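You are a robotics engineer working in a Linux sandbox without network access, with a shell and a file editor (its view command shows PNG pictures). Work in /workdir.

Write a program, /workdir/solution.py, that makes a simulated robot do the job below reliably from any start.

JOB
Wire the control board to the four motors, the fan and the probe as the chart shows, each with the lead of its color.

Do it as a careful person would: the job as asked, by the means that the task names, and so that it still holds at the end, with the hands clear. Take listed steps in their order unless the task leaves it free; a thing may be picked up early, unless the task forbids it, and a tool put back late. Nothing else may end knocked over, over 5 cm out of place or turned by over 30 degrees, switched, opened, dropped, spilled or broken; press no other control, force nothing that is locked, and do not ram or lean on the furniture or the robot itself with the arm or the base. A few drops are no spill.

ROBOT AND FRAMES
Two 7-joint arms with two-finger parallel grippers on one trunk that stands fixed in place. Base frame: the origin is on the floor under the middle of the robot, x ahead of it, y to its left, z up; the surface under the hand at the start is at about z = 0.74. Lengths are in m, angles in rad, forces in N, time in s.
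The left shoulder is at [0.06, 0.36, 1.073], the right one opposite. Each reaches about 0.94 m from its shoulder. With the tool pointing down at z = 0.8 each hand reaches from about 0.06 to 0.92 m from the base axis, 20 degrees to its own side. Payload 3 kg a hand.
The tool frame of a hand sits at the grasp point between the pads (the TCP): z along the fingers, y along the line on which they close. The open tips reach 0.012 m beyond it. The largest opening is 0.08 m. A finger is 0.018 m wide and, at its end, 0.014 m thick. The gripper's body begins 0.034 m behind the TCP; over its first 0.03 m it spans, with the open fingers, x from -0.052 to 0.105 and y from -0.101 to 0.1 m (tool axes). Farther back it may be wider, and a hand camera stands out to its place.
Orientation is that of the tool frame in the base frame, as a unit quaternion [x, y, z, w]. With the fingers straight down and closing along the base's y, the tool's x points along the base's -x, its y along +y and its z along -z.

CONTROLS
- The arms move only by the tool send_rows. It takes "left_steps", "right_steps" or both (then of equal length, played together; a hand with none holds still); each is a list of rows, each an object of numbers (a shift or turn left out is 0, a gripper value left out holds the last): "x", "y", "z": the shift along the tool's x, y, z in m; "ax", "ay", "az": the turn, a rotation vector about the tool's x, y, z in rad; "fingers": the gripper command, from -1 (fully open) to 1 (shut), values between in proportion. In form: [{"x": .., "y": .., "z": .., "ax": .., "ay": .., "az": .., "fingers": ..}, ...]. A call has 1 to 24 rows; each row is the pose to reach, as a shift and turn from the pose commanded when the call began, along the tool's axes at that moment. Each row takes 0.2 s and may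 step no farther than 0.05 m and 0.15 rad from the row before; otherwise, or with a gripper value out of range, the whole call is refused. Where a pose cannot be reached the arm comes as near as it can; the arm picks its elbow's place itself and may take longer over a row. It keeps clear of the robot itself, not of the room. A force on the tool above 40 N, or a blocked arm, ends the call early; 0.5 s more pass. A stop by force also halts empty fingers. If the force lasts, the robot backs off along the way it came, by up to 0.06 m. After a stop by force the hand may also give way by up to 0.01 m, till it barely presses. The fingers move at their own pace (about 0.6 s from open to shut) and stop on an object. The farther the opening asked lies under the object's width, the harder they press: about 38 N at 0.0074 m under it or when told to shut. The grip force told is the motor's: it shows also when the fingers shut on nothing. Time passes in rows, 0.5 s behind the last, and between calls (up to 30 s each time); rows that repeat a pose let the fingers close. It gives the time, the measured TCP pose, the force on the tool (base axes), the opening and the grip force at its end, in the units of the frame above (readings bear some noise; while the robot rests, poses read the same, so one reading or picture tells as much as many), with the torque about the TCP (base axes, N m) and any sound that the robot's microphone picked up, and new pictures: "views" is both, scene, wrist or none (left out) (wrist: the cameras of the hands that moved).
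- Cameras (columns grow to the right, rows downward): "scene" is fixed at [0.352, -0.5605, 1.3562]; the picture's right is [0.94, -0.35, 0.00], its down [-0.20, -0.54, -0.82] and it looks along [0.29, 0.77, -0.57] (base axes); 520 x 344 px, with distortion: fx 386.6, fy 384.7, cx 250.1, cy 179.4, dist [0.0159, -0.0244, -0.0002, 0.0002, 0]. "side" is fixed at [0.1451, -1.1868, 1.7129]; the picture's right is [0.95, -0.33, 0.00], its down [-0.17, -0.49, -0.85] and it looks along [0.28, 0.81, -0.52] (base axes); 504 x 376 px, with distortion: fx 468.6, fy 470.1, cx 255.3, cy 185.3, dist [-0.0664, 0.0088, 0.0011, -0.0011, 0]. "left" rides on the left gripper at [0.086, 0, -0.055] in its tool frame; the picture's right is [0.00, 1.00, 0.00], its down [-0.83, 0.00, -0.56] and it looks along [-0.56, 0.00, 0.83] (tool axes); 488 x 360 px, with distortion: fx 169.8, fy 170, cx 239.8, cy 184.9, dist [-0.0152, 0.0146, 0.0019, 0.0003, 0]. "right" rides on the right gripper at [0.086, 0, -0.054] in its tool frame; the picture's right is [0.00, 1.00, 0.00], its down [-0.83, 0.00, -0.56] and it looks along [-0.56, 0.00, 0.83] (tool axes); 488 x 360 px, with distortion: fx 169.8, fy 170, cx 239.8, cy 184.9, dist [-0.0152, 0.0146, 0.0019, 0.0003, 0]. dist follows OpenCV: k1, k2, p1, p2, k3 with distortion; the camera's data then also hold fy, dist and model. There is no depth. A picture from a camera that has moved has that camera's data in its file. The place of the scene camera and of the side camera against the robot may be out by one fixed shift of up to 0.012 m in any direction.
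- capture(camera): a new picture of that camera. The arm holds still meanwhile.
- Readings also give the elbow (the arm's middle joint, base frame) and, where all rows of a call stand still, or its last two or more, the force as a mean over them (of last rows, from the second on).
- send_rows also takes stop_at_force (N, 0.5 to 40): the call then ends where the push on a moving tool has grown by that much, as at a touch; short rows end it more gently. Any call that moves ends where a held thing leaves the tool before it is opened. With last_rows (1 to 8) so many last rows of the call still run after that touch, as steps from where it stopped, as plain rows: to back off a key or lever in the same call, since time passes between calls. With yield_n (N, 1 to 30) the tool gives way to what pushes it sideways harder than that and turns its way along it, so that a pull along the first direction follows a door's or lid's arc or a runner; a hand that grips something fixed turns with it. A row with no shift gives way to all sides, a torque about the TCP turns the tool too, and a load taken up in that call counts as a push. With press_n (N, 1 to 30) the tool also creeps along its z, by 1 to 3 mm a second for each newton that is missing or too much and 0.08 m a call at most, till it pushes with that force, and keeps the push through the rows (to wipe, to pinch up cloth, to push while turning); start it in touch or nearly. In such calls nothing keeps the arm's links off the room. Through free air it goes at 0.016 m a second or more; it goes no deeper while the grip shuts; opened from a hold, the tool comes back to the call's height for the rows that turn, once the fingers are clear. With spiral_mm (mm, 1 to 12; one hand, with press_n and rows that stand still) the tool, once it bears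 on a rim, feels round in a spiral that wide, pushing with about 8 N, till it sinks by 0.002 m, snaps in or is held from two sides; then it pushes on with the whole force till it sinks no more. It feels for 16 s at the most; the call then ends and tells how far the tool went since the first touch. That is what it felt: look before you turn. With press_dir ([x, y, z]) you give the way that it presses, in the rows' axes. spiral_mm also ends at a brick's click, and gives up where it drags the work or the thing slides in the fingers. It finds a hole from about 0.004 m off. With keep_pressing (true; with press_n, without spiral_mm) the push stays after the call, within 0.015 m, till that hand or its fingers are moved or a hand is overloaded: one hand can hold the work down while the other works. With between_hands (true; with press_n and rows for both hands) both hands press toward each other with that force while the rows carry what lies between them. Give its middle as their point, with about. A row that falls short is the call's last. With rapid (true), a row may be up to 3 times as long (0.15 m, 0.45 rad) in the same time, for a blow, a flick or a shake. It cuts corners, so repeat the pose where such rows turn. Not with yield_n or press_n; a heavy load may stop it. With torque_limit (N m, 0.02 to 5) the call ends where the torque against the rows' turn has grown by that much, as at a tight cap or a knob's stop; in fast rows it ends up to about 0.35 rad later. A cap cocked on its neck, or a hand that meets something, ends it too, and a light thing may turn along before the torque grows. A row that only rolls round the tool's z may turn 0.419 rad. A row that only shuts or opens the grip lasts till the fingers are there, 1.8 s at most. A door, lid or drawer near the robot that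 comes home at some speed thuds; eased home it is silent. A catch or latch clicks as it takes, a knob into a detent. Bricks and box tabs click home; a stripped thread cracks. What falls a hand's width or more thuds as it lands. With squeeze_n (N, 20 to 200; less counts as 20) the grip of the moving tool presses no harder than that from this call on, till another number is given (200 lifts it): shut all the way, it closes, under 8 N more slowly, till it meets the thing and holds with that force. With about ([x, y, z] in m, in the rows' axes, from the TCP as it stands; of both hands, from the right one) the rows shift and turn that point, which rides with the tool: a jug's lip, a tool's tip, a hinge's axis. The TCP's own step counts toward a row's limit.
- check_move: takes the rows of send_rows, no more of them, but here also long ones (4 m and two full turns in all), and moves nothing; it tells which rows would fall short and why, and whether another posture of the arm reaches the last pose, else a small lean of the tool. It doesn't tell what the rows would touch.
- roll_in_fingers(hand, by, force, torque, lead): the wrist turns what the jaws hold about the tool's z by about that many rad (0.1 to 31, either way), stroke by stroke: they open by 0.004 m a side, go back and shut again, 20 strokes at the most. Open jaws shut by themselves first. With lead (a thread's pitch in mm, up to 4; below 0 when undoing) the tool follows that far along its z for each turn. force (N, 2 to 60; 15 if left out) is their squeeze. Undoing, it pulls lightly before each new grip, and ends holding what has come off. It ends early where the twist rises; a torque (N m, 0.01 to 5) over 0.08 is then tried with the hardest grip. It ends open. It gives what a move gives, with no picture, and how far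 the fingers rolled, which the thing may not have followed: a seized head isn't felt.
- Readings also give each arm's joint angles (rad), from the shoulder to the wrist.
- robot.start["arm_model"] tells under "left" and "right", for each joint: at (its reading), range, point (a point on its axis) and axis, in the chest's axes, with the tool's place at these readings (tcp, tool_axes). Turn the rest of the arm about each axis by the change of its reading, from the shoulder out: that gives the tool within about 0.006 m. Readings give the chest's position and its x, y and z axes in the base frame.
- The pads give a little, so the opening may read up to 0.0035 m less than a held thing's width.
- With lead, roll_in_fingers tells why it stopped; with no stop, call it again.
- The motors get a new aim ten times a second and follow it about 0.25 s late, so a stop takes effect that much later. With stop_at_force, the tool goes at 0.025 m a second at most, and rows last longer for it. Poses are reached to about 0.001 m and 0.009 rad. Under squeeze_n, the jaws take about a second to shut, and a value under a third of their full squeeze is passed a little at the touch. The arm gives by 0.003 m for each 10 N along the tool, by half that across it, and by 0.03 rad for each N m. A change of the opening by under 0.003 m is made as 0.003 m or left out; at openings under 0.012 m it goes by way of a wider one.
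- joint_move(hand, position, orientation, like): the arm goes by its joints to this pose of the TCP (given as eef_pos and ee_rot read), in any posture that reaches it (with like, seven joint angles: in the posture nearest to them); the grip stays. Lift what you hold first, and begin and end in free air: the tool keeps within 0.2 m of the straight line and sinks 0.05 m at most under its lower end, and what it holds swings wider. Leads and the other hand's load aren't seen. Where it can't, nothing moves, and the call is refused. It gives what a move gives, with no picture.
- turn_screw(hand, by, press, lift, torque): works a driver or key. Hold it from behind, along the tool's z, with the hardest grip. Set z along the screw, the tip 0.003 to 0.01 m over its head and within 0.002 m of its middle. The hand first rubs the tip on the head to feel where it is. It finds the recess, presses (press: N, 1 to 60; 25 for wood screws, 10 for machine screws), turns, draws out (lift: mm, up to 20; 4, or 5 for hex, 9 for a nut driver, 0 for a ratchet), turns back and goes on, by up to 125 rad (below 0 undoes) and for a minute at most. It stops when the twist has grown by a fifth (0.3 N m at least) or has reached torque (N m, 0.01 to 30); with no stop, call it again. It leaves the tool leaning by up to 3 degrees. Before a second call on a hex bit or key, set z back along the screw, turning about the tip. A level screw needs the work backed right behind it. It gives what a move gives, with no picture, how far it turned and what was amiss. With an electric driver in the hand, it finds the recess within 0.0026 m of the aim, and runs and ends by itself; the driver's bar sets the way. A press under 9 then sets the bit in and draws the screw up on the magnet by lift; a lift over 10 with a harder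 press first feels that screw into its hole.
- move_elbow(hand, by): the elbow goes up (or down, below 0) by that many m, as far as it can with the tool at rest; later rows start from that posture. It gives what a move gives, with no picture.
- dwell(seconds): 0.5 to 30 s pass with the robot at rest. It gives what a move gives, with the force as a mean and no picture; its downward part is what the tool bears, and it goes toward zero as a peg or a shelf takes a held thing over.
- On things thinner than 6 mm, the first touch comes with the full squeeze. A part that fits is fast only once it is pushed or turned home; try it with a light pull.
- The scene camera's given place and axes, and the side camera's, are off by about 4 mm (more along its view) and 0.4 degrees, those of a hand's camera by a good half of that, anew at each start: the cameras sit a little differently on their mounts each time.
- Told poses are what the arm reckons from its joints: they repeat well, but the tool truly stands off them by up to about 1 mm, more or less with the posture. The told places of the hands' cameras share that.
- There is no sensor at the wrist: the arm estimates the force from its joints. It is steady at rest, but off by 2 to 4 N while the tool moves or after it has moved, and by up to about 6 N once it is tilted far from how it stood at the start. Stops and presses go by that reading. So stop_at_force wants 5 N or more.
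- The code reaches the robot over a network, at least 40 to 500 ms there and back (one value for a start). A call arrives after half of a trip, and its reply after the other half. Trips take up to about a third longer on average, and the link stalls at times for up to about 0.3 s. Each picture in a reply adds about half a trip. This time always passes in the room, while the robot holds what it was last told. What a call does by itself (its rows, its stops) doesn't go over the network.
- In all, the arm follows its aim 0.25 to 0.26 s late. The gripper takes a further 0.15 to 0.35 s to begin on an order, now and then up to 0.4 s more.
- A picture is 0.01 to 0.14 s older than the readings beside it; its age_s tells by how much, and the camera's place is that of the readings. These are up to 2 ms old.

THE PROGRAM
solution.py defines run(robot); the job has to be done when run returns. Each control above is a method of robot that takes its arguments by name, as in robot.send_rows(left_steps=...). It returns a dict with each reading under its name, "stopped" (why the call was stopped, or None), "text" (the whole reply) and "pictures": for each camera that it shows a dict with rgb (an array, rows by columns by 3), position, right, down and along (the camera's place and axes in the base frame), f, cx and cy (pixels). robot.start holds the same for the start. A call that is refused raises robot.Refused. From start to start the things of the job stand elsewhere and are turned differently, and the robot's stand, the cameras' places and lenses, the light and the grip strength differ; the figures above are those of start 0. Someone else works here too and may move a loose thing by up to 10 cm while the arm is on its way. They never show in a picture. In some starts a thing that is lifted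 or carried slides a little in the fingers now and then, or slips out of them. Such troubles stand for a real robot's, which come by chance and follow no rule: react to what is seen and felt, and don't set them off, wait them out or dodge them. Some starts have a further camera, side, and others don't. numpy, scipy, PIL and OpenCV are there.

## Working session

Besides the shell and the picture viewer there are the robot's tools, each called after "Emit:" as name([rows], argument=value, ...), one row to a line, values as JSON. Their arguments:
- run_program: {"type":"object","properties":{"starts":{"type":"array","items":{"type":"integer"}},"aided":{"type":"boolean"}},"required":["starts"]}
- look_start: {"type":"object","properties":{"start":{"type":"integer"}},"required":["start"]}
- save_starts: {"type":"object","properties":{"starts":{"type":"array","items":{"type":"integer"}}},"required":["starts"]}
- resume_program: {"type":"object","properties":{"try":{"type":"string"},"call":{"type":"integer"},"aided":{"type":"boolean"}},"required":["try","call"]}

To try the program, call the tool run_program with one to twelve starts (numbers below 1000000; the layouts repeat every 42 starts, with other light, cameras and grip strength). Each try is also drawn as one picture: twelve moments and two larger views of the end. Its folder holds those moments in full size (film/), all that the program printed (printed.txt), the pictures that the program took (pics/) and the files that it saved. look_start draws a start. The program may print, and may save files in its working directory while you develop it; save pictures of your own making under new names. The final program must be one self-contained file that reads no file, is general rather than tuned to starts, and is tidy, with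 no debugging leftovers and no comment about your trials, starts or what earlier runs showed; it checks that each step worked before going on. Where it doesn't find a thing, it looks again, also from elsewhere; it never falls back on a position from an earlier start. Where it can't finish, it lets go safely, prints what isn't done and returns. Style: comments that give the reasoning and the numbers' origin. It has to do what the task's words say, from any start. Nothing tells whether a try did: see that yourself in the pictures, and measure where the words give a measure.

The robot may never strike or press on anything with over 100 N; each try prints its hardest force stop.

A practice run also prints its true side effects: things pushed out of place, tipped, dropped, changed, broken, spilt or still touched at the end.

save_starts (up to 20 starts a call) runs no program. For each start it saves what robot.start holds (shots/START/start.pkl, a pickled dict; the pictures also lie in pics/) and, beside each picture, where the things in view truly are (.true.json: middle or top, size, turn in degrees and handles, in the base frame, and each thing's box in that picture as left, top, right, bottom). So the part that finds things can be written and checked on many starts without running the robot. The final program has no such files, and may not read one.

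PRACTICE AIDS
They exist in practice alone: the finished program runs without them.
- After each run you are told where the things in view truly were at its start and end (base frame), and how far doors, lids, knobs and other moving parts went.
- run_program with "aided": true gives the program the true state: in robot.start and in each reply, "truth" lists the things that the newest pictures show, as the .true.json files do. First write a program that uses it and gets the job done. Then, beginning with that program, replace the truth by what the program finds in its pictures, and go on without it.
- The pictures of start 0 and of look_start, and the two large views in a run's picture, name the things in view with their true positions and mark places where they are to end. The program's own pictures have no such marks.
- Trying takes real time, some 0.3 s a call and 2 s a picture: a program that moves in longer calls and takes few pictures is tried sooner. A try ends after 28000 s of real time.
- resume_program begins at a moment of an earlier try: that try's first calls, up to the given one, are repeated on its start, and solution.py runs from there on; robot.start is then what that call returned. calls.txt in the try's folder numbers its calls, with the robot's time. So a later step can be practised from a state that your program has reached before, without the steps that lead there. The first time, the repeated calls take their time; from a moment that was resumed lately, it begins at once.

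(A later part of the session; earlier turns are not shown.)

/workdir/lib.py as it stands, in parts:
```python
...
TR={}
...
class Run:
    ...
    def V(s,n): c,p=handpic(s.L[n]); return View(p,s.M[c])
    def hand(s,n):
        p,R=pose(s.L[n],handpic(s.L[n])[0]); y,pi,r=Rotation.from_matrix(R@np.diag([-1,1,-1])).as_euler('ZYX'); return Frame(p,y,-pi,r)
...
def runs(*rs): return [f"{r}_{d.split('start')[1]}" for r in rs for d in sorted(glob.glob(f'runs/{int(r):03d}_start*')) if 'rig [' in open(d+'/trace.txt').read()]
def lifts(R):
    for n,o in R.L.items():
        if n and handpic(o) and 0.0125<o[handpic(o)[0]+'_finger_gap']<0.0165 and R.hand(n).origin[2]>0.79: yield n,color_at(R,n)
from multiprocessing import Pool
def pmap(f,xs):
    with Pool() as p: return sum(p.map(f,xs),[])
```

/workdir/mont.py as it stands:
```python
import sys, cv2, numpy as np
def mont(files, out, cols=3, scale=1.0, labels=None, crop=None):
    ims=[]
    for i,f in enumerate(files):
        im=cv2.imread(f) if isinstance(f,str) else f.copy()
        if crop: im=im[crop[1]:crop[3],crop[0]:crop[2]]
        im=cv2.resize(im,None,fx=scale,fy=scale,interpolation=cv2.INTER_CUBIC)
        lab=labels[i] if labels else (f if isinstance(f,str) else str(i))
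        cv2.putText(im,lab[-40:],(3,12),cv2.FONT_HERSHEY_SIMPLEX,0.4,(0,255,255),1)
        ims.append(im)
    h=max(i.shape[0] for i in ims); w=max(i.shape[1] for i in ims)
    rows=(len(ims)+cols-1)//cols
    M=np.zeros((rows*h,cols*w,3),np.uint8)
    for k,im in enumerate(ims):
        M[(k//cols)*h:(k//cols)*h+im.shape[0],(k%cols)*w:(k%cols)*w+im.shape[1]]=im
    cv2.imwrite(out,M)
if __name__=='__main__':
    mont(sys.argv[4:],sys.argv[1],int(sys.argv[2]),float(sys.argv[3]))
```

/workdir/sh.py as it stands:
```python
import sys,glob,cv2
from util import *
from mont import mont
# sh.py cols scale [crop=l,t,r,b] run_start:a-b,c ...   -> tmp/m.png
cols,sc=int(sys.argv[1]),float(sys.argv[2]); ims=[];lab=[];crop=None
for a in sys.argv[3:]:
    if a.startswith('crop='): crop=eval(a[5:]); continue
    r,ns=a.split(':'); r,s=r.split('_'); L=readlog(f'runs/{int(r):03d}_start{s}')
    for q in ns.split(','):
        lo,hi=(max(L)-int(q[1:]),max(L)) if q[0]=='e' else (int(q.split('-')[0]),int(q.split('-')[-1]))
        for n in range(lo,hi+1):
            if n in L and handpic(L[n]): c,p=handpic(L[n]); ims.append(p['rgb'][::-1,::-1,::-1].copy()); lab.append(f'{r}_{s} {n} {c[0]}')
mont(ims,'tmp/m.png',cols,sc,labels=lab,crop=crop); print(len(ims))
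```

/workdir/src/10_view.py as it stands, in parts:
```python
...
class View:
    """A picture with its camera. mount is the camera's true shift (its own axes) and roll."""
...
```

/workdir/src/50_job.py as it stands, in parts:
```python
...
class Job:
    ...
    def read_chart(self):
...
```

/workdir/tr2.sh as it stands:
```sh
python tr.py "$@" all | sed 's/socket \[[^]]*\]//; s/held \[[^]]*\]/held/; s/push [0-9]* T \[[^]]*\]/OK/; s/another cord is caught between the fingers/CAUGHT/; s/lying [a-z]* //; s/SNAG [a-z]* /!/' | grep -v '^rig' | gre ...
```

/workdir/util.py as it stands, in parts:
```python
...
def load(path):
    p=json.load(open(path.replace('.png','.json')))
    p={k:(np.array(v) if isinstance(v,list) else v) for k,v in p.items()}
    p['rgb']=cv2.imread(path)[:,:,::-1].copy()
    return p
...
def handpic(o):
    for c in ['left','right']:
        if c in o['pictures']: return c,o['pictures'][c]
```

Emit:
run_program(starts=[0,7,23,35,3,4,6,9,11,16,17,18])

```text
start 0: the program ran to its end; ended at 524 s after 221 calls; force stops 0; side effects: none; picture: runs/011_start0/film.png
truly, at the start (base frame, m): red lead middle [0.51, 0.367, 0.743]; red plug middle [0.639, 0.369, 0.747], turned -76.0 degrees; red plug middle [0.625, 0.427, 0.747], turned -76.0 degrees; yellow lead middle [0.472, 0.539, 0.742]; yellow plug middle [0.594, 0.495, 0.747], turned -96.0 degrees; yellow plug middle [0.6, 0.555, 0.747], turned -96.0 degrees; green lead middle [0.516, 0.151, 0.743]; green plug middle [0.641, 0.186, 0.747], turned -61.0 degrees; green plug middle [0.612, 0.239, 0.747], turned -61.0 degrees; blue lead middle [0.582, 0.196, 0.748]; blue plug middle [0.702, 0.161, 0.747], turned -114.0 degrees; blue plug middle [0.677, 0.106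, 0.747], turned -114.0 degrees; orange lead middle [0.544, -0.172, 0.743]; orange plug middle [0.666, -0.129, 0.747], turned -84.0 degrees; orange plug middle [0.672, -0.189, 0.747], turned -84.0 degrees; white lead middle [0.479, 0.049, 0.744]
truly, at the end (base frame, m): red lead middle [0.631, 0.385, 0.752]; red plug middle [0.749, 0.27, 0.77], turned -90.0 degrees; red plug middle [0.749, 0.495, 0.77], turned -90.0 degrees; yellow lead middle [0.627, 0.326, 0.755]; yellow plug middle [0.749, 0.234, 0.77], turned -90.0 degrees; yellow plug middle [0.749, 0.425, 0.77], turned -90.0 degrees; green lead middle [0.625, 0.274, 0.752]; green plug middle [0.749, 0.198, 0.77], turned -90.0 degrees; green plug middle [0.749, 0.355, 0.77], turned -90.0 degrees; blue lead middle [0.627, 0.092, 0.756]; blue plug middle [0.749, 0.162, 0.77], turned -90.0 degrees; blue plug middle [0.749, 0.005, 0.77], turned -90.0 degrees; orange lead middle [0.627, 0.033, 0.755]; orange plug middle [0.749, 0.126, 0.77], turned -90.0 degrees; orange plug middle [0.749, -0.065, 0.77], turned -90.0 degrees; white lead middle [0.631, -0.021, 0.752]

start 7: the program ran to its end; ended at 582 s after 238 calls; force stops 0; side effects: none; picture: runs/011_start7/film.png
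truly, at the start (base frame, m): red lead middle [0.508, 0.295, 0.741]; red plug middle [0.623, 0.272, 0.747], turned -86.0 degrees; red plug middle [0.645, 0.319, 0.747], turned -86.0 degrees; yellow lead middle [0.578, 0.47, 0.743]; yellow plug middle [0.704, 0.498, 0.747], turned -64.0 degrees; yellow plug middle [0.678, 0.552, 0.747], turned -64.0 degrees; green lead middle [0.587, 0.197, 0.743]; green plug middle [0.717, 0.196, 0.747], turned -80.0 degrees; green plug middle [0.702, 0.255, 0.747], turned -78.0 degrees; blue lead middle [0.591, 0.083, 0.743]; blue plug middle [0.743, 0.106, 0.747], turned -91.0 degrees; blue plug middle [0.687, 0.054, 0.747], turned -82.0 degrees; orange lead middle [0.615, -0.141, 0.743]; orange plug middle [0.744, -0.135, 0.747], turned -101.0 degrees; orange plug middle [0.733, -0.194, 0.747], turned -101.0 degrees; white lead middle [0.588, -0.012, 0.744]
truly, at the end (base frame, m): red lead middle [0.682, 0.382, 0.752]; red plug middle [0.799, 0.27, 0.77], turned -90.0 degrees; red plug middle [0.799, 0.495, 0.77], turned -90.0 degrees; yellow lead middle [0.677, 0.326, 0.755]; yellow plug middle [0.799, 0.234, 0.77], turned -90.0 degrees; yellow plug middle [0.799, 0.425, 0.77], turned -90.0 degrees; green lead middle [0.675, 0.274, 0.753]; green plug middle [0.799, 0.198, 0.77], turned -90.0 degrees; green plug middle [0.799, 0.355, 0.77], turned -90.0 degrees; blue lead middle [0.676, 0.08, 0.752]; blue plug middle [0.799, 0.162, 0.77], turned -90.0 degrees; blue plug middle [0.799, 0.005, 0.77], turned -90.0 degrees; orange lead middle [0.68, 0.014, 0.755]; orange plug middle [0.799, 0.126, 0.77], turned -90.0 degrees; orange plug middle [0.799, -0.065, 0.77], turned -90.0 degrees; white lead middle [0.683, -0.007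, 0.755]

start 23: the program ran to its end; ended at 728 s after 253 calls; force stops 0; side effects: none; picture: runs/011_start23/film.png
truly, at the start (base frame, m): red lead middle [0.528, 0.329, 0.743]; red plug middle [0.656, 0.305, 0.747], turned -87.0 degrees; red plug middle [0.653, 0.365, 0.747], turned -87.0 degrees; yellow lead middle [0.632, 0.546, 0.743]; yellow plug middle [0.759, 0.516, 0.747], turned -90.0 degrees; yellow plug middle [0.759, 0.576, 0.747], turned -90.0 degrees; green lead middle [0.579, 0.127, 0.743]; green plug middle [0.712, 0.133, 0.747], turned -65.0 degrees; green plug middle [0.687, 0.187, 0.747], turned -65.0 degrees; blue lead middle [0.596, 0.02, 0.744]; blue plug middle [0.723, 0.052, 0.747], turned -93.0 degrees; blue plug middle [0.72, -0.008, 0.747], turned -93.0 degrees; orange lead middle [0.505, -0.099, 0.743]; orange plug middle [0.635, -0.092, 0.747], turned -100.0 degrees; orange plug middle [0.624, -0.151, 0.747], turned -100.0 degrees; white lead middle [0.488, 0.032, 0.743]
truly, at the end (base frame, m): red lead middle [0.632, 0.325, 0.75]; red plug middle [0.749, 0.22, 0.77], turned -90.0 degrees; red plug middle [0.749, 0.445, 0.769], turned -88.0 degrees; yellow lead middle [0.627, 0.281, 0.755]; yellow plug middle [0.749, 0.184, 0.77], turned -90.0 degrees; yellow plug middle [0.749, 0.375, 0.77], turned -90.0 degrees; green lead middle [0.626, 0.238, 0.753]; green plug middle [0.749, 0.148, 0.77], turned -90.0 degrees; green plug middle [0.749, 0.305, 0.77], turned -90.0 degrees; blue lead middle [0.627, 0.018, 0.752]; blue plug middle [0.749, 0.112, 0.77], turned -90.0 degrees; blue plug middle [0.749, -0.045, 0.77], turned -90.0 degrees; orange lead middle [0.627, -0.027, 0.754]; orange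 plug middle [0.749, 0.076, 0.77], turned -90.0 degrees; orange plug middle [0.749, -0.115, 0.77], turned -90.0 degrees; white lead middle [0.636, -0.05, 0.754]

start 35: the program ran to its end; ended at 675 s after 260 calls; force stops 0; side effects: none; picture: runs/011_start35/film.png
truly, at the start (base frame, m): red lead middle [0.537, 0.383, 0.743]; red plug middle [0.644, 0.315, 0.747], turned -108.0 degrees; red plug middle [0.67, 0.37, 0.747], turned -108.0 degrees; yellow lead middle [0.53, 0.416, 0.744]; yellow plug middle [0.658, 0.439, 0.747], turned -70.0 degrees; yellow plug middle [0.633, 0.497, 0.747], turned -66.0 degrees; green lead middle [0.583, 0.214, 0.743]; green plug middle [0.713, 0.206, 0.747], turned -80.0 degrees; green plug middle [0.703, 0.265, 0.747], turned -80.0 degrees; blue lead middle [0.596, 0.078, 0.743]; blue plug middle [0.725, 0.072, 0.747], turned -106.0 degrees; blue plug middle [0.709, 0.014, 0.747], turned -106.0 degrees; orange lead middle [0.514, -0.185, 0.742]; orange plug middle [0.641, -0.159, 0.747], turned -92.0 degrees; orange plug middle [0.639, -0.219, 0.747], turned -92.0 degrees; white lead middle [0.649, -0.093, 0.743]
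truly, at the end (base frame, m): red lead middle [0.682, 0.323, 0.752]; red plug middle [0.799, 0.22, 0.77], turned -90.0 degrees; red plug middle [0.799, 0.445, 0.77], turned -90.0 degrees; yellow lead middle [0.677, 0.281, 0.755]; yellow plug middle [0.799, 0.184, 0.77], turned -90.0 degrees; yellow plug middle [0.799, 0.375, 0.77], turned -90.0 degrees; green lead middle [0.676, 0.234, 0.753]; green plug middle [0.799, 0.148, 0.77], turned -90.0 degrees; green plug middle [0.799, 0.305, 0.77], turned -90.0 degrees; blue lead middle [0.676, 0.036, 0.752]; blue plug middle [0.799, 0.112, 0.77], turned -90.0 degrees; blue plug middle [0.799, -0.045, 0.77], turned -90.0 degrees; orange lead middle [0.677, -0.027, 0.754]; orange plug middle [0.799, 0.076, 0.77], turned -90.0 degrees; orange plug middle [0.799, -0.115, 0.77], turned -90.0 degrees; white lead middle [0.686, -0.051, 0.754]

start 3: the program ran to its end; ended at 629 s after 269 calls; force stops 0; side effects: none; picture: runs/011_start3/film.png
truly, at the start (base frame, m): red lead middle [0.564, 0.416, 0.743]; red plug middle [0.686, 0.415, 0.747], turned -77.0 degrees; red plug middle [0.687, 0.474, 0.747], turned -77.0 degrees; yellow lead middle [0.577, 0.601, 0.743]; yellow plug middle [0.681, 0.523, 0.747], turned -113.0 degrees; yellow plug middle [0.704, 0.578, 0.747], turned -113.0 degrees; green lead middle [0.56, 0.311, 0.744]; green plug middle [0.674, 0.246, 0.747], turned -107.0 degrees; green plug middle [0.688, 0.306, 0.747], turned -107.0 degrees; blue lead middle [0.574, 0.102, 0.745]; blue plug middle [0.675, 0.185, 0.747], turned -67.0 degrees; blue plug middle [0.698, 0.131, 0.747], turned -66.0 degrees; orange lead middle [0.551, -0.046, 0.743]; orange plug middle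 [0.674, -0.086, 0.747], turned -121.0 degrees; orange plug middle [0.643, -0.137, 0.747], turned -121.0 degrees; white lead middle [0.587, 0.066, 0.743]
truly, at the end (base frame, m): red lead middle [0.634, 0.422, 0.751]; red plug middle [0.749, 0.32, 0.77], turned -90.0 degrees; red plug middle [0.749, 0.545, 0.769], turned -90.0 degrees; yellow lead middle [0.629, 0.397, 0.754]; yellow plug middle [0.749, 0.284, 0.77], turned -90.0 degrees; yellow plug middle [0.749, 0.475, 0.77], turned -90.0 degrees; green lead middle [0.626, 0.327, 0.752]; green plug middle [0.749, 0.248, 0.77], turned -90.0 degrees; green plug middle [0.749, 0.405, 0.77], turned -90.0 degrees; blue lead middle [0.626, 0.132, 0.75]; blue plug middle [0.749, 0.212, 0.77], turned -90.0 degrees; blue plug middle [0.749, 0.055, 0.77], turned -90.0 degrees; orange lead middle [0.627, 0.079, 0.757]; orange plug middle [0.749, 0.176, 0.77], turned -90.0 degrees; orange plug middle [0.749, -0.015, 0.77], turned -90.0 degrees; white lead middle [0.645, 0.065, 0.761]

start 4: the program ran to its end; ended at 638 s after 277 calls; force stops 0; side effects: none; picture: runs/011_start4/film.png
truly, at the start (base frame, m): red lead middle [0.547, 0.364, 0.743]; red plug middle [0.676, 0.351, 0.747], turned -82.0 degrees; red plug middle [0.668, 0.411, 0.747], turned -82.0 degrees; yellow lead middle [0.576, 0.541, 0.743]; yellow plug middle [0.685, 0.47, 0.747], turned -109.0 degrees; yellow plug middle [0.705, 0.527, 0.747], turned -109.0 degrees; green lead middle [0.608, 0.195, 0.744]; green plug middle [0.737, 0.202, 0.747], turned -76.0 degrees; green plug middle [0.722, 0.26, 0.747], turned -75.0 degrees; blue lead middle [0.587, 0.122, 0.744]; blue plug middle [0.718, 0.152, 0.747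], turned -86.0 degrees; blue plug middle [0.708, 0.096, 0.747], turned -89.0 degrees; orange lead middle [0.565, -0.121, 0.743]; orange plug middle [0.692, -0.099, 0.747], turned -93.0 degrees; orange plug middle [0.689, -0.159, 0.747], turned -93.0 degrees; white lead middle [0.602, 0.044, 0.744]
truly, at the end (base frame, m): red lead middle [0.682, 0.378, 0.752]; red plug middle [0.799, 0.27, 0.77], turned -90.0 degrees; red plug middle [0.799, 0.495, 0.77], turned -90.0 degrees; yellow lead middle [0.681, 0.35, 0.755]; yellow plug middle [0.799, 0.234, 0.77], turned -90.0 degrees; yellow plug middle [0.799, 0.425, 0.77], turned -90.0 degrees; green lead middle [0.678, 0.26, 0.756]; green plug middle [0.799, 0.198, 0.77], turned -90.0 degrees; green plug middle [0.799, 0.355, 0.77], turned -89.0 degrees; blue lead middle [0.679, 0.104, 0.754]; blue plug middle [0.799, 0.162, 0.77], turned -90.0 degrees; blue plug middle [0.799, 0.005, 0.77], turned -90.0 degrees; orange lead middle [0.678, 0.018, 0.754]; orange plug middle [0.799, 0.126, 0.77], turned -90.0 degrees; orange plug middle [0.799, -0.065, 0.77], turned -90.0 degrees; white lead middle [0.684, -0.006, 0.753]

start 6: the program ran to its end; ended at 818 s after 329 calls; force stops 0; side effects: none; picture: runs/011_start6/film.png
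truly, at the start (base frame, m): red lead middle [0.541, 0.509, 0.745]; red plug middle [0.645, 0.428, 0.747], turned -118.0 degrees; red plug middle [0.664, 0.48, 0.747], turned -120.0 degrees; yellow lead middle [0.545, 0.512, 0.744]; yellow plug middle [0.678, 0.534, 0.747], turned -69.0 degrees; yellow plug middle [0.647, 0.585, 0.747], turned -66.0 degrees; green lead middle [0.575, 0.369, 0.744]; green plug middle [0.698, 0.327, 0.747], turned -95.0 degrees; green plug middle [0.704, 0.387, 0.747], turned -95.0 degrees; blue lead middle [0.579, 0.31, 0.743]; blue plug middle [0.702, 0.268, 0.747], turned -122.0 degrees; blue plug middle [0.67, 0.218, 0.747], turned -122.0 degrees; orange lead middle [0.599, -0.162, 0.743]; orange plug middle [0.727, -0.136, 0.747], turned -92.0 degrees; orange plug middle [0.725, -0.196, 0.747], turned -92.0 degrees; white lead middle [0.576, -0.026, 0.743]
truly, at the end (base frame, m): red lead middle [0.634, 0.416, 0.754]; red plug middle [0.749, 0.32, 0.77], turned -90.0 degrees; red plug middle [0.749, 0.545, 0.77], turned -90.0 degrees; yellow lead middle [0.628, 0.391, 0.752]; yellow plug middle [0.749, 0.284, 0.77], turned -90.0 degrees; yellow plug middle [0.749, 0.475, 0.77], turned -90.0 degrees; green lead middle [0.661, 0.292, 0.769]; green plug middle [0.749, 0.248, 0.77], turned -90.0 degrees; green plug middle [0.749, 0.405, 0.77], turned -89.0 degrees; blue lead middle [0.625, 0.132, 0.753]; blue plug middle [0.749, 0.212, 0.77], turned -90.0 degrees; blue plug middle [0.749, 0.055, 0.77], turned -90.0 degrees; orange lead middle [0.627, 0.082, 0.755]; orange plug middle [0.749, 0.176, 0.77], turned -90.0 degrees; orange plug middle [0.749, -0.015, 0.77], turned -90.0 degrees; white lead middle [0.631, 0.033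, 0.752]

start 9: the program ran to its end; ended at 633 s after 247 calls; force stops 0; side effects: none; picture: runs/011_start9/film.png
truly, at the start (base frame, m): red lead middle [0.49, 0.415, 0.743]; red plug middle [0.593, 0.327, 0.747], turned -122.0 degrees; red plug middle [0.61, 0.385, 0.747], turned -118.0 degrees; yellow lead middle [0.58, 0.469, 0.743]; yellow plug middle [0.703, 0.413, 0.747], turned -84.0 degrees; yellow plug middle [0.696, 0.473, 0.747], turned -84.0 degrees; green lead middle [0.578, 0.32, 0.743]; green plug middle [0.672, 0.232, 0.747], turned -120.0 degrees; green plug middle [0.702, 0.284, 0.747], turned -120.0 degrees; blue lead middle [0.564, 0.088, 0.744]; blue plug middle [0.68, 0.145, 0.747], turned -77.0 degrees; blue plug middle [0.694, 0.087, 0.747], turned -77.0 degrees; orange lead middle [0.562, -0.157, 0.743]; orange plug middle [0.68, -0.104, 0.747], turned -79.0 degrees; orange plug middle [0.692, -0.163, 0.747], turned -79.0 degrees; white lead middle [0.505, 0.016, 0.743]
truly, at the end (base frame, m): red lead middle [0.637, 0.366, 0.756]; red plug middle [0.749, 0.27, 0.77], turned -89.0 degrees; red plug middle [0.749, 0.495, 0.77], turned -90.0 degrees; yellow lead middle [0.629, 0.344, 0.756]; yellow plug middle [0.749, 0.234, 0.77], turned -90.0 degrees; yellow plug middle [0.749, 0.425, 0.77], turned -90.0 degrees; green lead middle [0.625, 0.273, 0.751]; green plug middle [0.749, 0.198, 0.77], turned -90.0 degrees; green plug middle [0.749, 0.355, 0.769], turned -90.0 degrees; blue lead middle [0.626, 0.092, 0.753]; blue plug middle [0.749, 0.162, 0.77], turned -90.0 degrees; blue plug middle [0.749, 0.005, 0.77], turned -90.0 degrees; orange lead middle [0.631, 0.009, 0.755]; orange plug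 middle [0.749, 0.126, 0.77], turned -89.0 degrees; orange plug middle [0.749, -0.065, 0.77], turned -90.0 degrees; white lead middle [0.632, -0.016, 0.751]

start 11: the program ran to its end; ended at 591 s after 222 calls; force stops 0; side effects: none; picture: runs/011_start11/film.png
truly, at the start (base frame, m): red lead middle [0.636, 0.364, 0.743]; red plug middle [0.762, 0.355, 0.747], turned -87.0 degrees; red plug middle [0.758, 0.414, 0.747], turned -87.0 degrees; yellow lead middle [0.512, 0.423, 0.742]; yellow plug middle [0.64, 0.441, 0.747], turned -69.0 degrees; yellow plug middle [0.618, 0.497, 0.747], turned -69.0 degrees; green lead middle [0.574, 0.164, 0.743]; green plug middle [0.701, 0.138, 0.747], turned -88.0 degrees; green plug middle [0.699, 0.198, 0.747], turned -88.0 degrees; blue lead middle [0.637, 0.074, 0.743]; blue plug middle [0.769, 0.094, 0.747], turned -112.0 degrees; blue plug middle [0.747, 0.038, 0.747], turned -112.0 degrees; orange lead middle [0.557, -0.275, 0.743]; orange plug middle [0.673, -0.216, 0.747], turned -76.0 degrees; orange plug middle [0.687, -0.274, 0.747], turned -76.0 degrees; white lead middle [0.541, -0.024, 0.743]
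truly, at the end (base frame, m): red lead middle [0.681, 0.328, 0.754]; red plug middle [0.799, 0.22, 0.77], turned -90.0 degrees; red plug middle [0.799, 0.445, 0.77], turned -90.0 degrees; yellow lead middle [0.677, 0.276, 0.754]; yellow plug middle [0.799, 0.184, 0.77], turned -90.0 degrees; yellow plug middle [0.799, 0.375, 0.77], turned -90.0 degrees; green lead middle [0.675, 0.223, 0.752]; green plug middle [0.799, 0.148, 0.77], turned -90.0 degrees; green plug middle [0.799, 0.305, 0.77], turned -90.0 degrees; blue lead middle [0.691, -0.011, 0.753]; blue plug middle [0.799, 0.112, 0.77], turned -90.0 degrees; blue plug middle [0.799, -0.045, 0.77], turned -90.0 degrees; orange lead middle [0.677, -0.019, 0.755]; orange plug middle [0.799, 0.076, 0.77], turned -90.0 degrees; orange plug middle [0.799, -0.115, 0.77], turned -90.0 degrees; white lead middle [0.685, -0.052, 0.752]

start 16: the program ran to its end; ended at 580 s after 246 calls; force stops 0; side effects: none; picture: runs/011_start16/film.png
truly, at the start (base frame, m): red lead middle [0.517, 0.343, 0.743]; red plug middle [0.647, 0.34, 0.747], turned -78.0 degrees; red plug middle [0.634, 0.399, 0.747], turned -78.0 degrees; yellow lead middle [0.516, 0.558, 0.743]; yellow plug middle [0.636, 0.508, 0.747], turned -99.0 degrees; yellow plug middle [0.646, 0.567, 0.747], turned -99.0 degrees; green lead middle [0.519, 0.219, 0.745]; green plug middle [0.649, 0.225, 0.747], turned -74.0 degrees; green plug middle [0.631, 0.281, 0.747], turned -74.0 degrees; blue lead middle [0.536, 0.166, 0.743]; blue plug middle [0.668, 0.128, 0.747], turned -120.0 degrees; blue plug middle [0.623, 0.079, 0.747], turned -116.0 degrees; orange lead middle [0.585, -0.171, 0.743]; orange plug middle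 [0.714, -0.187, 0.747], turned -110.0 degrees; orange plug middle [0.693, -0.243, 0.747], turned -110.0 degrees; white lead middle [0.515, -0.063, 0.743]
truly, at the end (base frame, m): red lead middle [0.631, 0.376, 0.752]; red plug middle [0.749, 0.27, 0.77], turned -90.0 degrees; red plug middle [0.749, 0.495, 0.77], turned -90.0 degrees; yellow lead middle [0.627, 0.326, 0.755]; yellow plug middle [0.749, 0.234, 0.77], turned -90.0 degrees; yellow plug middle [0.749, 0.425, 0.77], turned -90.0 degrees; green lead middle [0.625, 0.281, 0.753]; green plug middle [0.749, 0.198, 0.77], turned -90.0 degrees; green plug middle [0.749, 0.355, 0.77], turned -90.0 degrees; blue lead middle [0.626, 0.072, 0.751]; blue plug middle [0.749, 0.162, 0.77], turned -90.0 degrees; blue plug middle [0.749, 0.005, 0.769], turned -90.0 degrees; orange lead middle [0.627, 0.032, 0.754]; orange plug middle [0.749, 0.126, 0.77], turned -90.0 degrees; orange plug middle [0.749, -0.065, 0.77], turned -90.0 degrees; white lead middle [0.631, -0.018, 0.752]

start 17: the program ran to its end; ended at 528 s after 225 calls; force stops 0; side effects: none; picture: runs/011_start17/film.png
truly, at the start (base frame, m): red lead middle [0.586, 0.305, 0.743]; red plug middle [0.713, 0.332, 0.747], turned -67.0 degrees; red plug middle [0.686, 0.385, 0.747], turned -63.0 degrees; yellow lead middle [0.494, 0.594, 0.743]; yellow plug middle [0.582, 0.498, 0.747], turned -124.0 degrees; yellow plug middle [0.616, 0.547, 0.747], turned -124.0 degrees; green lead middle [0.564, 0.185, 0.743]; green plug middle [0.692, 0.199, 0.747], turned -75.0 degrees; green plug middle [0.679, 0.236, 0.747], turned -77.0 degrees; blue lead middle [0.577, 0.059, 0.747]; blue plug middle [0.69, 0.125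, 0.747], turned -74.0 degrees; blue plug middle [0.707, 0.067, 0.747], turned -74.0 degrees; orange lead middle [0.519, -0.08, 0.744]; orange plug middle [0.645, -0.113, 0.747], turned -118.0 degrees; orange plug middle [0.617, -0.166, 0.747], turned -117.0 degrees; white lead middle [0.475, -0.03, 0.743]
truly, at the end (base frame, m): red lead middle [0.631, 0.381, 0.752]; red plug middle [0.749, 0.27, 0.77], turned -90.0 degrees; red plug middle [0.749, 0.495, 0.77], turned -90.0 degrees; yellow lead middle [0.627, 0.326, 0.755]; yellow plug middle [0.749, 0.234, 0.77], turned -90.0 degrees; yellow plug middle [0.749, 0.425, 0.77], turned -90.0 degrees; green lead middle [0.625, 0.273, 0.753]; green plug middle [0.749, 0.198, 0.77], turned -90.0 degrees; green plug middle [0.749, 0.355, 0.77], turned -89.0 degrees; blue lead middle [0.624, 0.085, 0.754]; blue plug middle [0.749, 0.162, 0.77], turned -90.0 degrees; blue plug middle [0.749, 0.005, 0.77], turned -90.0 degrees; orange lead middle [0.627, 0.033, 0.755]; orange plug middle [0.749, 0.126, 0.77], turned -90.0 degrees; orange plug middle [0.749, -0.065, 0.77], turned -90.0 degrees; white lead middle [0.631, -0.016, 0.754]

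start 18: the program ran to its end; ended at 812 s after 349 calls; force stops 1, the hardest at 57 N; side effects: none; picture: runs/011_start18/film.png
truly, at the start (base frame, m): red lead middle [0.62, 0.397, 0.743]; red plug middle [0.749, 0.392, 0.747], turned -79.0 degrees; red plug middle [0.738, 0.451, 0.747], turned -79.0 degrees; yellow lead middle [0.621, 0.629, 0.743]; yellow plug middle [0.739, 0.575, 0.747], turned -101.0 degrees; yellow plug middle [0.751, 0.633, 0.747], turned -101.0 degrees; green lead middle [0.63, 0.276, 0.743]; green plug middle [0.759, 0.292, 0.747], turned -69.0 degrees; green plug middle [0.738, 0.348, 0.747], turned -69.0 degrees; blue lead middle [0.58, 0.109, 0.743]; blue plug middle [0.674, 0.198, 0.747], turned -60.0 degrees; blue plug middle [0.704, 0.146, 0.747], turned -60.0 degrees; orange lead middle [0.608, -0.029, 0.744]; orange plug middle [0.728, -0.076, 0.747], turned -123.0 degrees; orange plug middle [0.695, -0.126, 0.747], turned -123.0 degrees; white lead middle [0.551, -0.023, 0.744]
truly, at the end (base frame, m): red lead middle [0.681, 0.428, 0.752]; red plug middle [0.799, 0.32, 0.77], turned -90.0 degrees; red plug middle [0.799, 0.545, 0.77], turned -90.0 degrees; yellow lead middle [0.677, 0.376, 0.755]; yellow plug middle [0.799, 0.284, 0.77], turned -90.0 degrees; yellow plug middle [0.799, 0.475, 0.77], turned -90.0 degrees; green lead middle [0.676, 0.33, 0.751]; green plug middle [0.799, 0.248, 0.77], turned -90.0 degrees; green plug middle [0.799, 0.405, 0.77], turned -90.0 degrees; blue lead middle [0.687, 0.17, 0.754]; blue plug middle [0.799, 0.212, 0.77], turned -90.0 degrees; blue plug middle [0.799, 0.055, 0.77], turned -90.0 degrees; orange lead middle [0.679, 0.069, 0.753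]; orange plug middle [0.799, 0.176, 0.77], turned -90.0 degrees; orange plug middle [0.799, -0.015, 0.77], turned -90.0 degrees; white lead middle [0.685, 0.046, 0.753]
```

```bash
cd /workdir; python tr.py 11 res | paste - - ; grep -h "heard" runs/011_*/trace.txt | grep -v snap | cut -c1-200 | head -30; grep -c "Trying again" runs/011_*/trace.txt | paste - - - -; grep -h "Trying again" runs/011_*/trace.txt | sed 's/\[[0-9]*\] //' | sort | uniq -c; grep CHECK runs/011_*/trace.txt | grep white | sed 's/runs.011_//; s/.trace.txt//'; grep PRESS runs/011_*/trace.txt
```

```text
== runs/011_start0	    trace("RESULT", len(self.seated), sum(self.tries.values()), self.busy.reply["time"]) SNAG
== runs/011_start11	    trace("RESULT", len(self.seated), sum(self.tries.values()), self.busy.reply["time"]) SNAG
== runs/011_start16	    trace("RESULT", len(self.seated), sum(self.tries.values()), self.busy.reply["time"]) SNAG
== runs/011_start17	    trace("RESULT", len(self.seated), sum(self.tries.values()), self.busy.reply["time"]) SNAG
== runs/011_start18	    trace("RESULT", len(self.seated), sum(self.tries.values()), self.busy.reply["time"]) SNAG
== runs/011_start23	    trace("RESULT", len(self.seated), sum(self.tries.values()), self.busy.reply["time"]) SNAG
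== runs/011_start3	    trace("RESULT", len(self.seated), sum(self.tries.values()), self.busy.reply["time"]) SNAG
== runs/011_start35	    trace("RESULT", len(self.seated), sum(self.tries.values()), self.busy.reply["time"]) SNAG
== runs/011_start4	    trace("RESULT", len(self.seated), sum(self.tries.values()), self.busy.reply["time"]) SNAG
== runs/011_start6	    trace("RESULT", len(self.seated), sum(self.tries.values()), self.busy.reply["time"]) SNAG
== runs/011_start7	    trace("RESULT", len(self.seated), sum(self.tries.values()), self.busy.reply["time"]) SNAG
== runs/011_start9	    trace("RESULT", len(self.seated), sum(self.tries.values()), self.busy.reply["time"]) SNAG
runs/011_start0/trace.txt:0	runs/011_start11/trace.txt:0	runs/011_start16/trace.txt:3	runs/011_start17/trace.txt:0
runs/011_start18/trace.txt:11	runs/011_start23/trace.txt:3	runs/011_start3/trace.txt:1	runs/011_start35/trace.txt:1
runs/011_start4/trace.txt:1	runs/011_start6/trace.txt:7	runs/011_start7/trace.txt:0	runs/011_start9/trace.txt:1
      1 Trying again: another cord is caught between the fingers.
      9 Trying again: the chart could not be read.
      5 Trying again: the fingers came down on something.
      2 Trying again: the fingers shut on nothing.
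      1 Trying again: the plug did not get to its socket.
      1 Trying again: the plug does not go in.
      1 Trying again: the plug has slid in the fingers.
      4 Trying again: the plug is no longer there.
      3 Trying again: the right hand fell short.
      1 Trying again: the right hand was stopped.
start0:[219] CHECK -0.32 white [ 0.3 -0.6 -0.5] 0.77
start0:[219] CHECK -0.09 white [-0.2 -0.4 -0.1] 0.62
start11:[220] CHECK -0.09 white [-0.1  0.5 -0.2] 0.64
start11:[220] CHECK -0.32 white [-0.3 -0.6  0.2] 0.77
start16:[244] CHECK -0.09 white [ 0.3 -0.1 -0.2] 0.73
start16:[244] CHECK -0.32 white [ 0.2 -0.2 -0.9] 0.81
start17:[223] CHECK -0.09 white [0.4 0.5 0.2] 0.7
start17:[223] CHECK -0.32 white [ 0.2 -0.5 -0.1] 0.81
start18:[347] CHECK -0.09 white [ 0.6 -0.4  0.2] 0.61
start18:[347] CHECK -0.32 white [ 0.1 -0.2 -1.4] 0.77
start23:[251] CHECK -0.09 white [ 2.7 -2.5 -0.5] 0.58
start23:[251] CHECK -0.32 white [-0.2 -0.2 -1.3] 0.74
start3:[267] CHECK -0.32 white [ 1.   0.8 -1.1] 0.78
start3:[267] CHECK -0.09 white [ 0.3  0.  -0.5] 0.66
start35:[258] CHECK -0.32 white [-0.7 -2.2 -0.1] 0.81
start35:[258] CHECK -0.09 white [ 0.4 -0.1  0.3] 0.58
start4:[275] CHECK -0.32 white [ 0.1  0.  -0.4] 0.81
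start4:[275] CHECK -0.09 white [-0.   0.6 -0.1] 0.61
start6:[327] CHECK -0.09 white [ 0.3 -0.5  0.5] 0.48
start6:[327] CHECK -0.32 white [-0.1 -0.3 -0.1] 0.74
start7:[236] CHECK -0.09 white [0.3 0.  0.1] 0.58
start7:[236] CHECK -0.32 white [ 0.  -0.1 -0.3] 0.84
start9:[245] CHECK -0.09 white [ 0.2 -0.6 -0.2] 0.69
start9:[245] CHECK -0.32 white [ 0.2 -0.4 -0.8] 0.71
```

```bash
cd /workdir && W=420 bash tr2.sh 11_18 11_6 11_3
```

```text
== runs/011_start18
7:!the chart could not be read. | 16:SNAG x the chart could not be read. | 25:SNAG x the chart could not be read. | rig [808.4 230.2 770.5] -0.0032 2.27
white -0.09 left | 133:[-159 -168 -22] [28 -6 -2] 0.81 0.75 | grip F 1.44 | gap 0.0024 | put [-164 -117 -12] 37.82 0.15
orange -0.24 right | 166:[-119 -350 -24] [-59 -3 0] 0.89 0.98 | 172:held [0.2 1.9] 1.0  0.86 | OK | push 30 T [8.8 -0.4 0.6] | push 30 T [9. -0.5 0.8]
white -0.09 right | 184:right [4. -6.3 2.5] [12.5, -10.8, 3.2] 0.0229 [] | 184:!the right hand fell short. | 185:right [4. -6.3 2.5] [12.4, -10.9, 3.3] 0.0229 [] | 186:right [4. -6.3 2.5] [12.4, -10.9, 3.3] 0.0229 [] | 187:right [242.3 359.8 -169.] [16.4, 3.0, -3.5] 0.0242 ['stopped in row 2 (right hand):  at 57 N'] | 187:SNAG x the right hand was stopped. | 190:right [2.9 -3.5 -1.9] [0.0, 0.0, 0.0] 0.0229 []
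white -0.32 right | 195:right [-5. -1.8 2.3] [-0.5, 0.0, -0.4] 0.0229 [] | 196:right [-4.9 -2.1 2.] [-0.1, 0.7, 0.1] 0.0229 [] | 197:right [-5.5 -2.8 2.4] [-0.2, -0.6, -0.4] 0.0229 [] | 197:!the right hand fell short. | 198:right [-5.5 -2.8 2.5] [0.0, -0.7, -0.4] 0.0398 [] | 199:right [-5.5 -2.8 2.5] [-0.1, -0.6, -0.3] 0.0398 [] | 200:right [1.6 -4.2 -1.7] [0.4, 0.7, 0.3] 0.0398 [] | 206:right [-0.9 -2.9 0.] [0.0, -0
white -0.32 right | 207:!the plug is no longer there.
white -0.32 right | 218:!the plug is no longer there.
white -0.09 left | 228:[-129 -43 -22] [68 -3 -1] 0.62 0.59 | 230:!the fingers came down on something.
yellow 0.24 left | 253:[-76 358 -23] [59 -0 -2] 0.93 0.9 | grip T 0.35 | 259:held [0.1 -0.4] 1.0  0.89 | OK | push 30 T [8.4 0.3 0.] | 266:left [-2.1 -0.5 -3.5] [0.8, 1.1, -1.2] 0.04 []
white -0.32 right | 269:!the plug is no longer there.
white -0.09 left | 276:[-131 -43 -22] [71 -3 -0] 0.66 0.75 | grip F 1.99 | gap 0.0026 | put [-185 -169 -12] -128.72 0.47
white -0.32 right | 291:!the plug is no longer there.
white -0.32 right | 314:[-121 -118 -24] [60 -2 -2] 0.79 0.79 | grip F 1.44 | gap 0.0022 | put [-164 -167 -12] 37.24 0.35
Traceback (most recent call last): SNAG
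  File "solution.py", line 1319, in run SNAG
    _run(lg) SNAG
  File "solution.py", line 1291, in run SNAG
    Job(robot).run() SNAG
  File "solution.py", line 1283, in run SNAG
    trace("RESULT", len(self.seated), sum(self.tries.values()), self.busy.reply["time"]) SNAG
AttributeError: 'NoneType' object has no attribute 'reply' SNAG
 SNAG
== runs/011_start6
8:!the chart could not be read. | 18:SNAG x the chart could not be read. | 28:SNAG x the chart could not be read. | 38:SNAG x the chart could not be read. | 48:SNAG x the chart could not be read. | 58:SNAG x the chart could not be read. | rig [758.1 230.6 770.3] 0.0018 0.57
white -0.32 right | 123:[-59 -227 -23] [-6 -1 -0] 0.94 0.93 | 129:held [0.2 0.1] 0.94  0.88 | OK | push 30 T [7.7 -0.5 0.3] | push 30 T [7.7 -0.4 0.2]
blue -0.17 left | 170:[-92 -9 -23] [-33 -3 -0] 0.89 0.88 | 176:held [-0.7 0.9] 0.72  0.68 | OK | push 30 T [8.6 0.1 0.4]
blue -0.018 left | 186:[-53 36 -22] [31 -2 0] 0.79 0.81 | grip T 0.88 | 192:held [-0.3 0.4] 0.78  0.38 | OK | push 30 T [8.7 -0.1 0.7]
yellow 0.054 left | 202:[-84 302 -22] [20 -1 0] 0.84 0.81 | grip F 1.44 | gap 0.0024 | put [-107 241 -12] 18.91 0.35
yellow 0.24 left | 235:[-92 310 -21] [55 -5 -1] 0.78 0.85 | grip T 1.0 | 241:held [0.6 3.5] 1.0  0.86 | OK | push 30 T [7.9 0.8 0.9] | push 30 T [7.8 0.7 0.7] | 248:left [-0.3 -1. -3.4] [0.3, -0.2, 0.6] 0.0801 [] | 249:left [-1.9 -1.7 -2.8] [-0.4, 1.2, -0.3] 0.0801 []
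orange -0.054 right | 252:[-37 -366 -24] [-3 -2 0] 0.94 0.94 | put [-83 -247 -12] -34.38 0.6
orange -0.24 left | 284:[-63 -366 -22] [-57 -2 -0] 0.89 0.91 | grip T 0.34 | 290:held [0.4 2.2] 0.91  0.87 | push 16 F [1.6 0.9 -0.3] | push 30 F [1.8 0.8 -0.2] | push 30 F [2.1 0.5 0.1] | 296:held [-0.9 0.1 -0.3] [0.4 2.7] 1.0 socket [-0. -0.4 0.4] 0.82 | push 30 F [2.5 0.4 -0.] | push 30 F [2.6 0.3 -0.] | put [-83 -237 -12] -34.38 0.3 | 307:!the plug does not go in.
orange -0.24 left | 312:[-78 -239 -22] [-36 -2 -0] 0.91 0.92 | 318:held [0.5 2.6] 1.0  0.71 | OK | push 30 T [8.9 -0.1 1.] | push 30 T [8.9 0. 0.9]
Traceback (most recent call last): SNAG
  File "solution.py", line 1319, in run SNAG
    _run(lg) SNAG
  File "solution.py", line 1291, in run SNAG
    Job(robot).run() SNAG
  File "solution.py", line 1283, in run SNAG
    trace("RESULT", len(self.seated), sum(self.tries.values()), self.busy.reply["time"]) SNAG
AttributeError: 'NoneType' object has no attribute 'reply' SNAG
 SNAG
== runs/011_start3
white -0.09 left | 88:[-42 -191 -24] [3 -0 2] 0.97 0.95 | grip F 1.44 | 90:left [0.7 0.1 3.3] [1.2, 1.1, 5.3] 0.0143 [] | 91:left [1. 0.9 3.3] [0.5, 3.2, 7.0] 0.0025 [] | gap 0.0025 | put [-110 -130 -12] 4.01 0.32
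red 0.09 left | 137:[-71 184 -22] [-13 -3 -1] 0.92 0.88 | grip F 1.44 | gap 0.0025 | put [-108 128 -12] -18.62 0.2
yellow 0.054 left | 166:[-82 294 -22] [-24 -2 0] 0.74 0.76 | grip F 1.6 | gap 0.0032 | put [-147 263 -12] -10.03 0.3
yellow 0.24 left | 198:[-53 344 -22] [44 -1 0] 0.94 0.95 | grip F 1.84 | gap 0.0027 | put [-104 363 -12] 12.89 0.25
orange -0.054 left | 230:[-88 -312 -22] [-30 -3 1] 0.71 0.82 | grip F 1.88 | gap 0.0 | 233:!the fingers shut on nothing.
Traceback (most recent call last): SNAG
  File "solution.py", line 1319, in run SNAG
    _run(lg) SNAG
  File "solution.py", line 1291, in run SNAG
    Job(robot).run() SNAG
  File "solution.py", line 1283, in run SNAG
    trace("RESULT", len(self.seated), sum(self.tries.values()), self.busy.reply["time"]) SNAG
AttributeError: 'NoneType' object has no attribute 'reply' SNAG
 SNAG
```

```bash
cd /workdir && sed -i 's/self.busy.reply\["time"\])/max(arm.reply["time"] for arm in self.arms))/' src/50_job.py && for f in runs/011_*/trace.txt; do sed -i '/^Traceback/,$d' $f; done; grep -E "read|chart" runs/011_start{6,18}/trace.txt | cut -c1-120 | head -40; grep -l "chart could" runs/011_*/trace.txt; python sh.py 3 1 11_6:4-8 11_18:4
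```

```text
runs/011_start6/trace.txt:[5] read [0 1 2 3 4 5] 1.13 1.2
runs/011_start6/trace.txt:[5] read [0 1 2 3 4 5] 0.86 0.02
runs/011_start6/trace.txt:[6] read [0 1 2 3 4 5] 1.03 1.19
runs/011_start6/trace.txt:[6] read [0 1 2 3 4 5] 0.94 0.015
runs/011_start6/trace.txt:[7] read [0 1 2 3 4 5] 1.19 1.32
runs/011_start6/trace.txt:[7] read [0 1 2 3 4 5] 0.92 0.0616
runs/011_start6/trace.txt:[8] read [0 1 2 3 4 5] 0.82 1.32
runs/011_start6/trace.txt:[8] read [0 1 2 3 4 5] 0.86 0.0958
runs/011_start6/trace.txt:[8] Trying again: the chart could not be read.
runs/011_start6/trace.txt:[15] read [0 1 2 3 4 5] 1.1 1.22
runs/011_start6/trace.txt:[15] read [0 1 2 3 4 5] 0.93 0.0582
runs/011_start6/trace.txt:[16] read [0 1 2 3 4 5] 1.11 1.34
runs/011_start6/trace.txt:[16] read [1 0 2 3 4 5] 0.96 0.0297
runs/011_start6/trace.txt:[17] read [0 1 2 3 4 5] 1.3 1.18
runs/011_start6/trace.txt:[17] read [0 1 2 3 4 5] 0.86 0.15
runs/011_start6/trace.txt:[18] read [0 1 2 3 4 5] 1.08 1.16
runs/011_start6/trace.txt:[18] read [1 0 2 3 4 5] 0.8 0.0605
runs/011_start6/trace.txt:[18] Trying again: the chart could not be read.
runs/011_start6/trace.txt:[25] read [0 1 2 3 4 5] 0.92 1.19
runs/011_start6/trace.txt:[25] read [0 1 2 3 4 5] 0.8 0.0488
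runs/011_start6/trace.txt:[26] read [0 1 2 3 4 5] 0.97 1.22
runs/011_start6/trace.txt:[26] read [1 0 2 3 4 5] 0.93 0.0277
runs/011_start6/trace.txt:[27] read [0 1 2 3 4 5] 1.23 1.45
runs/011_start6/trace.txt:[27] read [0 1 2 3 4 5] 0.69 0.0201
runs/011_start6/trace.txt:[28] read [0 1 2 3 4 5] 1.14 1.21
runs/011_start6/trace.txt:[28] read [0 1 2 3 4 5] 0.87 0.063
runs/011_start6/trace.txt:[28] Trying again: the chart could not be read.
runs/011_start6/trace.txt:[35] read [0 1 2 3 4 5] 1.13 1.09
runs/011_start6/trace.txt:[35] read [0 1 2 3 4 5] 0.81 0.061
runs/011_start6/trace.txt:[36] read [0 1 2 3 4 5] 1.1 1.13
runs/011_start6/trace.txt:[36] read [0 1 2 3 4 5] 1.01 0.0546
runs/011_start6/trace.txt:[37] read [0 1 2 3 4 5] 1.15 1.4
runs/011_start6/trace.txt:[37] read [0 1 2 3 4 5] 0.9 0.0628
runs/011_start6/trace.txt:[38] read [0 1 2 3 4 5] 1.08 1.04
runs/011_start6/trace.txt:[38] read [0 1 2 3 4 5] 0.81 0.0489
runs/011_start6/trace.txt:[38] Trying again: the chart could not be read.
runs/011_start6/trace.txt:[45] read [0 1 2 3 4 5] 1.19 1.19
runs/011_start6/trace.txt:[45] read [0 1 2 3 4 5] 0.75 0.0212
runs/011_start6/trace.txt:[46] read [0 1 2 3 4 5] 0.96 1.15
runs/011_start6/trace.txt:[46] read [0 1 2 3 4 5] 0.89 0.0331
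runs/011_start18/trace.txt
runs/011_start6/trace.txt
6
```

View /workdir/tmp/m.png

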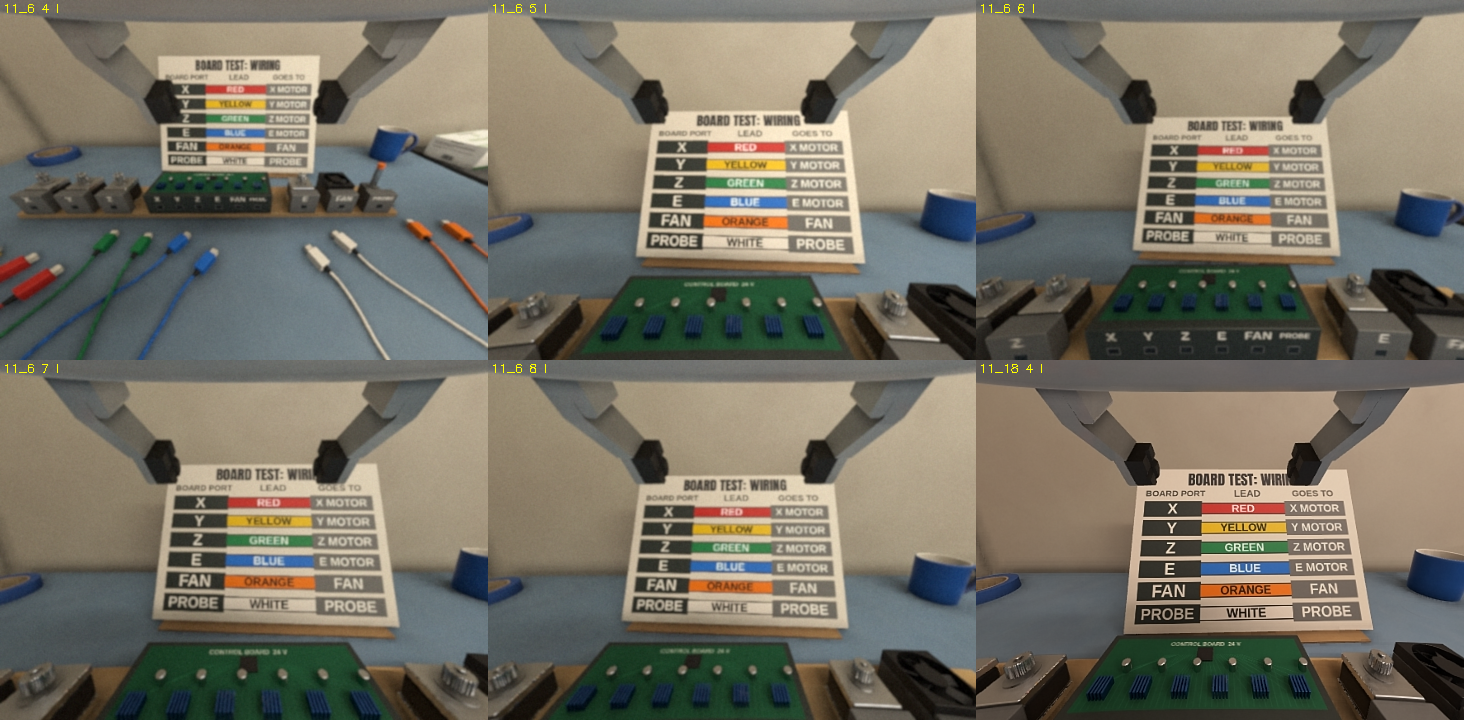

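```bash
cd /workdir && cat > t_chart0.py <<'EOF'
from lib import *
import lib
TR['on']=0
def f(r):
    R=Run(r); out=[]; ov=None
    for n,o in R.L.items():
        if n==0 or n>70 or not handpic(o): continue
        p=np.degrees(R.hand(n).pitch)
        if abs(p-25)<1 and R.hand(n).origin[2]>0.9: ov=R.V(n)
        if abs(p-42)<2:
            v=R.V(n); out.append((r,n,handpic(o)[1],R.M[handpic(o)[0]],ov.table_rgb))
    return out
D=pmap(f,runs(8,9,10,11)); pickle.dump(D,open('tmp/charts.pkl','wb')); print(len(D))
EOF
python t_chart0.py && cat > t_chart.py <<'EOF'
from lib import *
import lib
TR['on']=0
D=pickle.load(open('tmp/charts.pkl','rb'))
P=[]
orig=lib.read_words
def spy(p,w): cur.append(p); return [0,1,2,3,4,5]
lib.read_words=spy
for r,n,p,m,t in D:
    cur=[]; lib.read_chart(View(p,m,t)); P.append((r,n,cur))
pickle.dump(P,open('tmp/patches.pkl','wb'))
print([ (r,n) for r,n,c in P if len(c)!=2])
seen=set(); ims=[]
for r,n,c in P:
    if r in seen or not r.startswith('11'): continue
    seen.add(r)
    im=np.vstack([np.hstack([a[:37],b[:37]]) for a,b in zip(*c)]); ims.append(cv2.cvtColor(np.clip(im*1.3,0,255).astype(np.uint8),cv2.COLOR_GRAY2BGR))
mont(ims,'tmp/m.png',4,1)
EOF
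python t_chart.py
```

```text
70
[('11_18', 4), ('11_18', 5), ('11_18', 6), ('11_18', 7), ('11_18', 13), ('11_18', 14), ('11_18', 15), ('11_18', 16), ('11_18', 22), ('11_18', 23), ('11_18', 24), ('11_18', 25)]Traceback (most recent call last):
  File "/workdir/t_chart.py", line 17, in <module>
    im=np.vstack([np.hstack([a[:37],b[:37]]) for a,b in zip(*c)]); ims.append(cv2.cvtColor(np.clip(im*1.3,0,255).astype(np.uint8),cv2.COLOR_GRAY2BGR))
    return _nx.concatenate(arrs, 0, dtype=dtype, casting=casting)
           ~~~~~~~~~~~~~~~^^^^^^^^^^^^^^^^^^^^^^^^^^^^^^^^^^^^^^^
ValueError: need at least one array to concatenate
```

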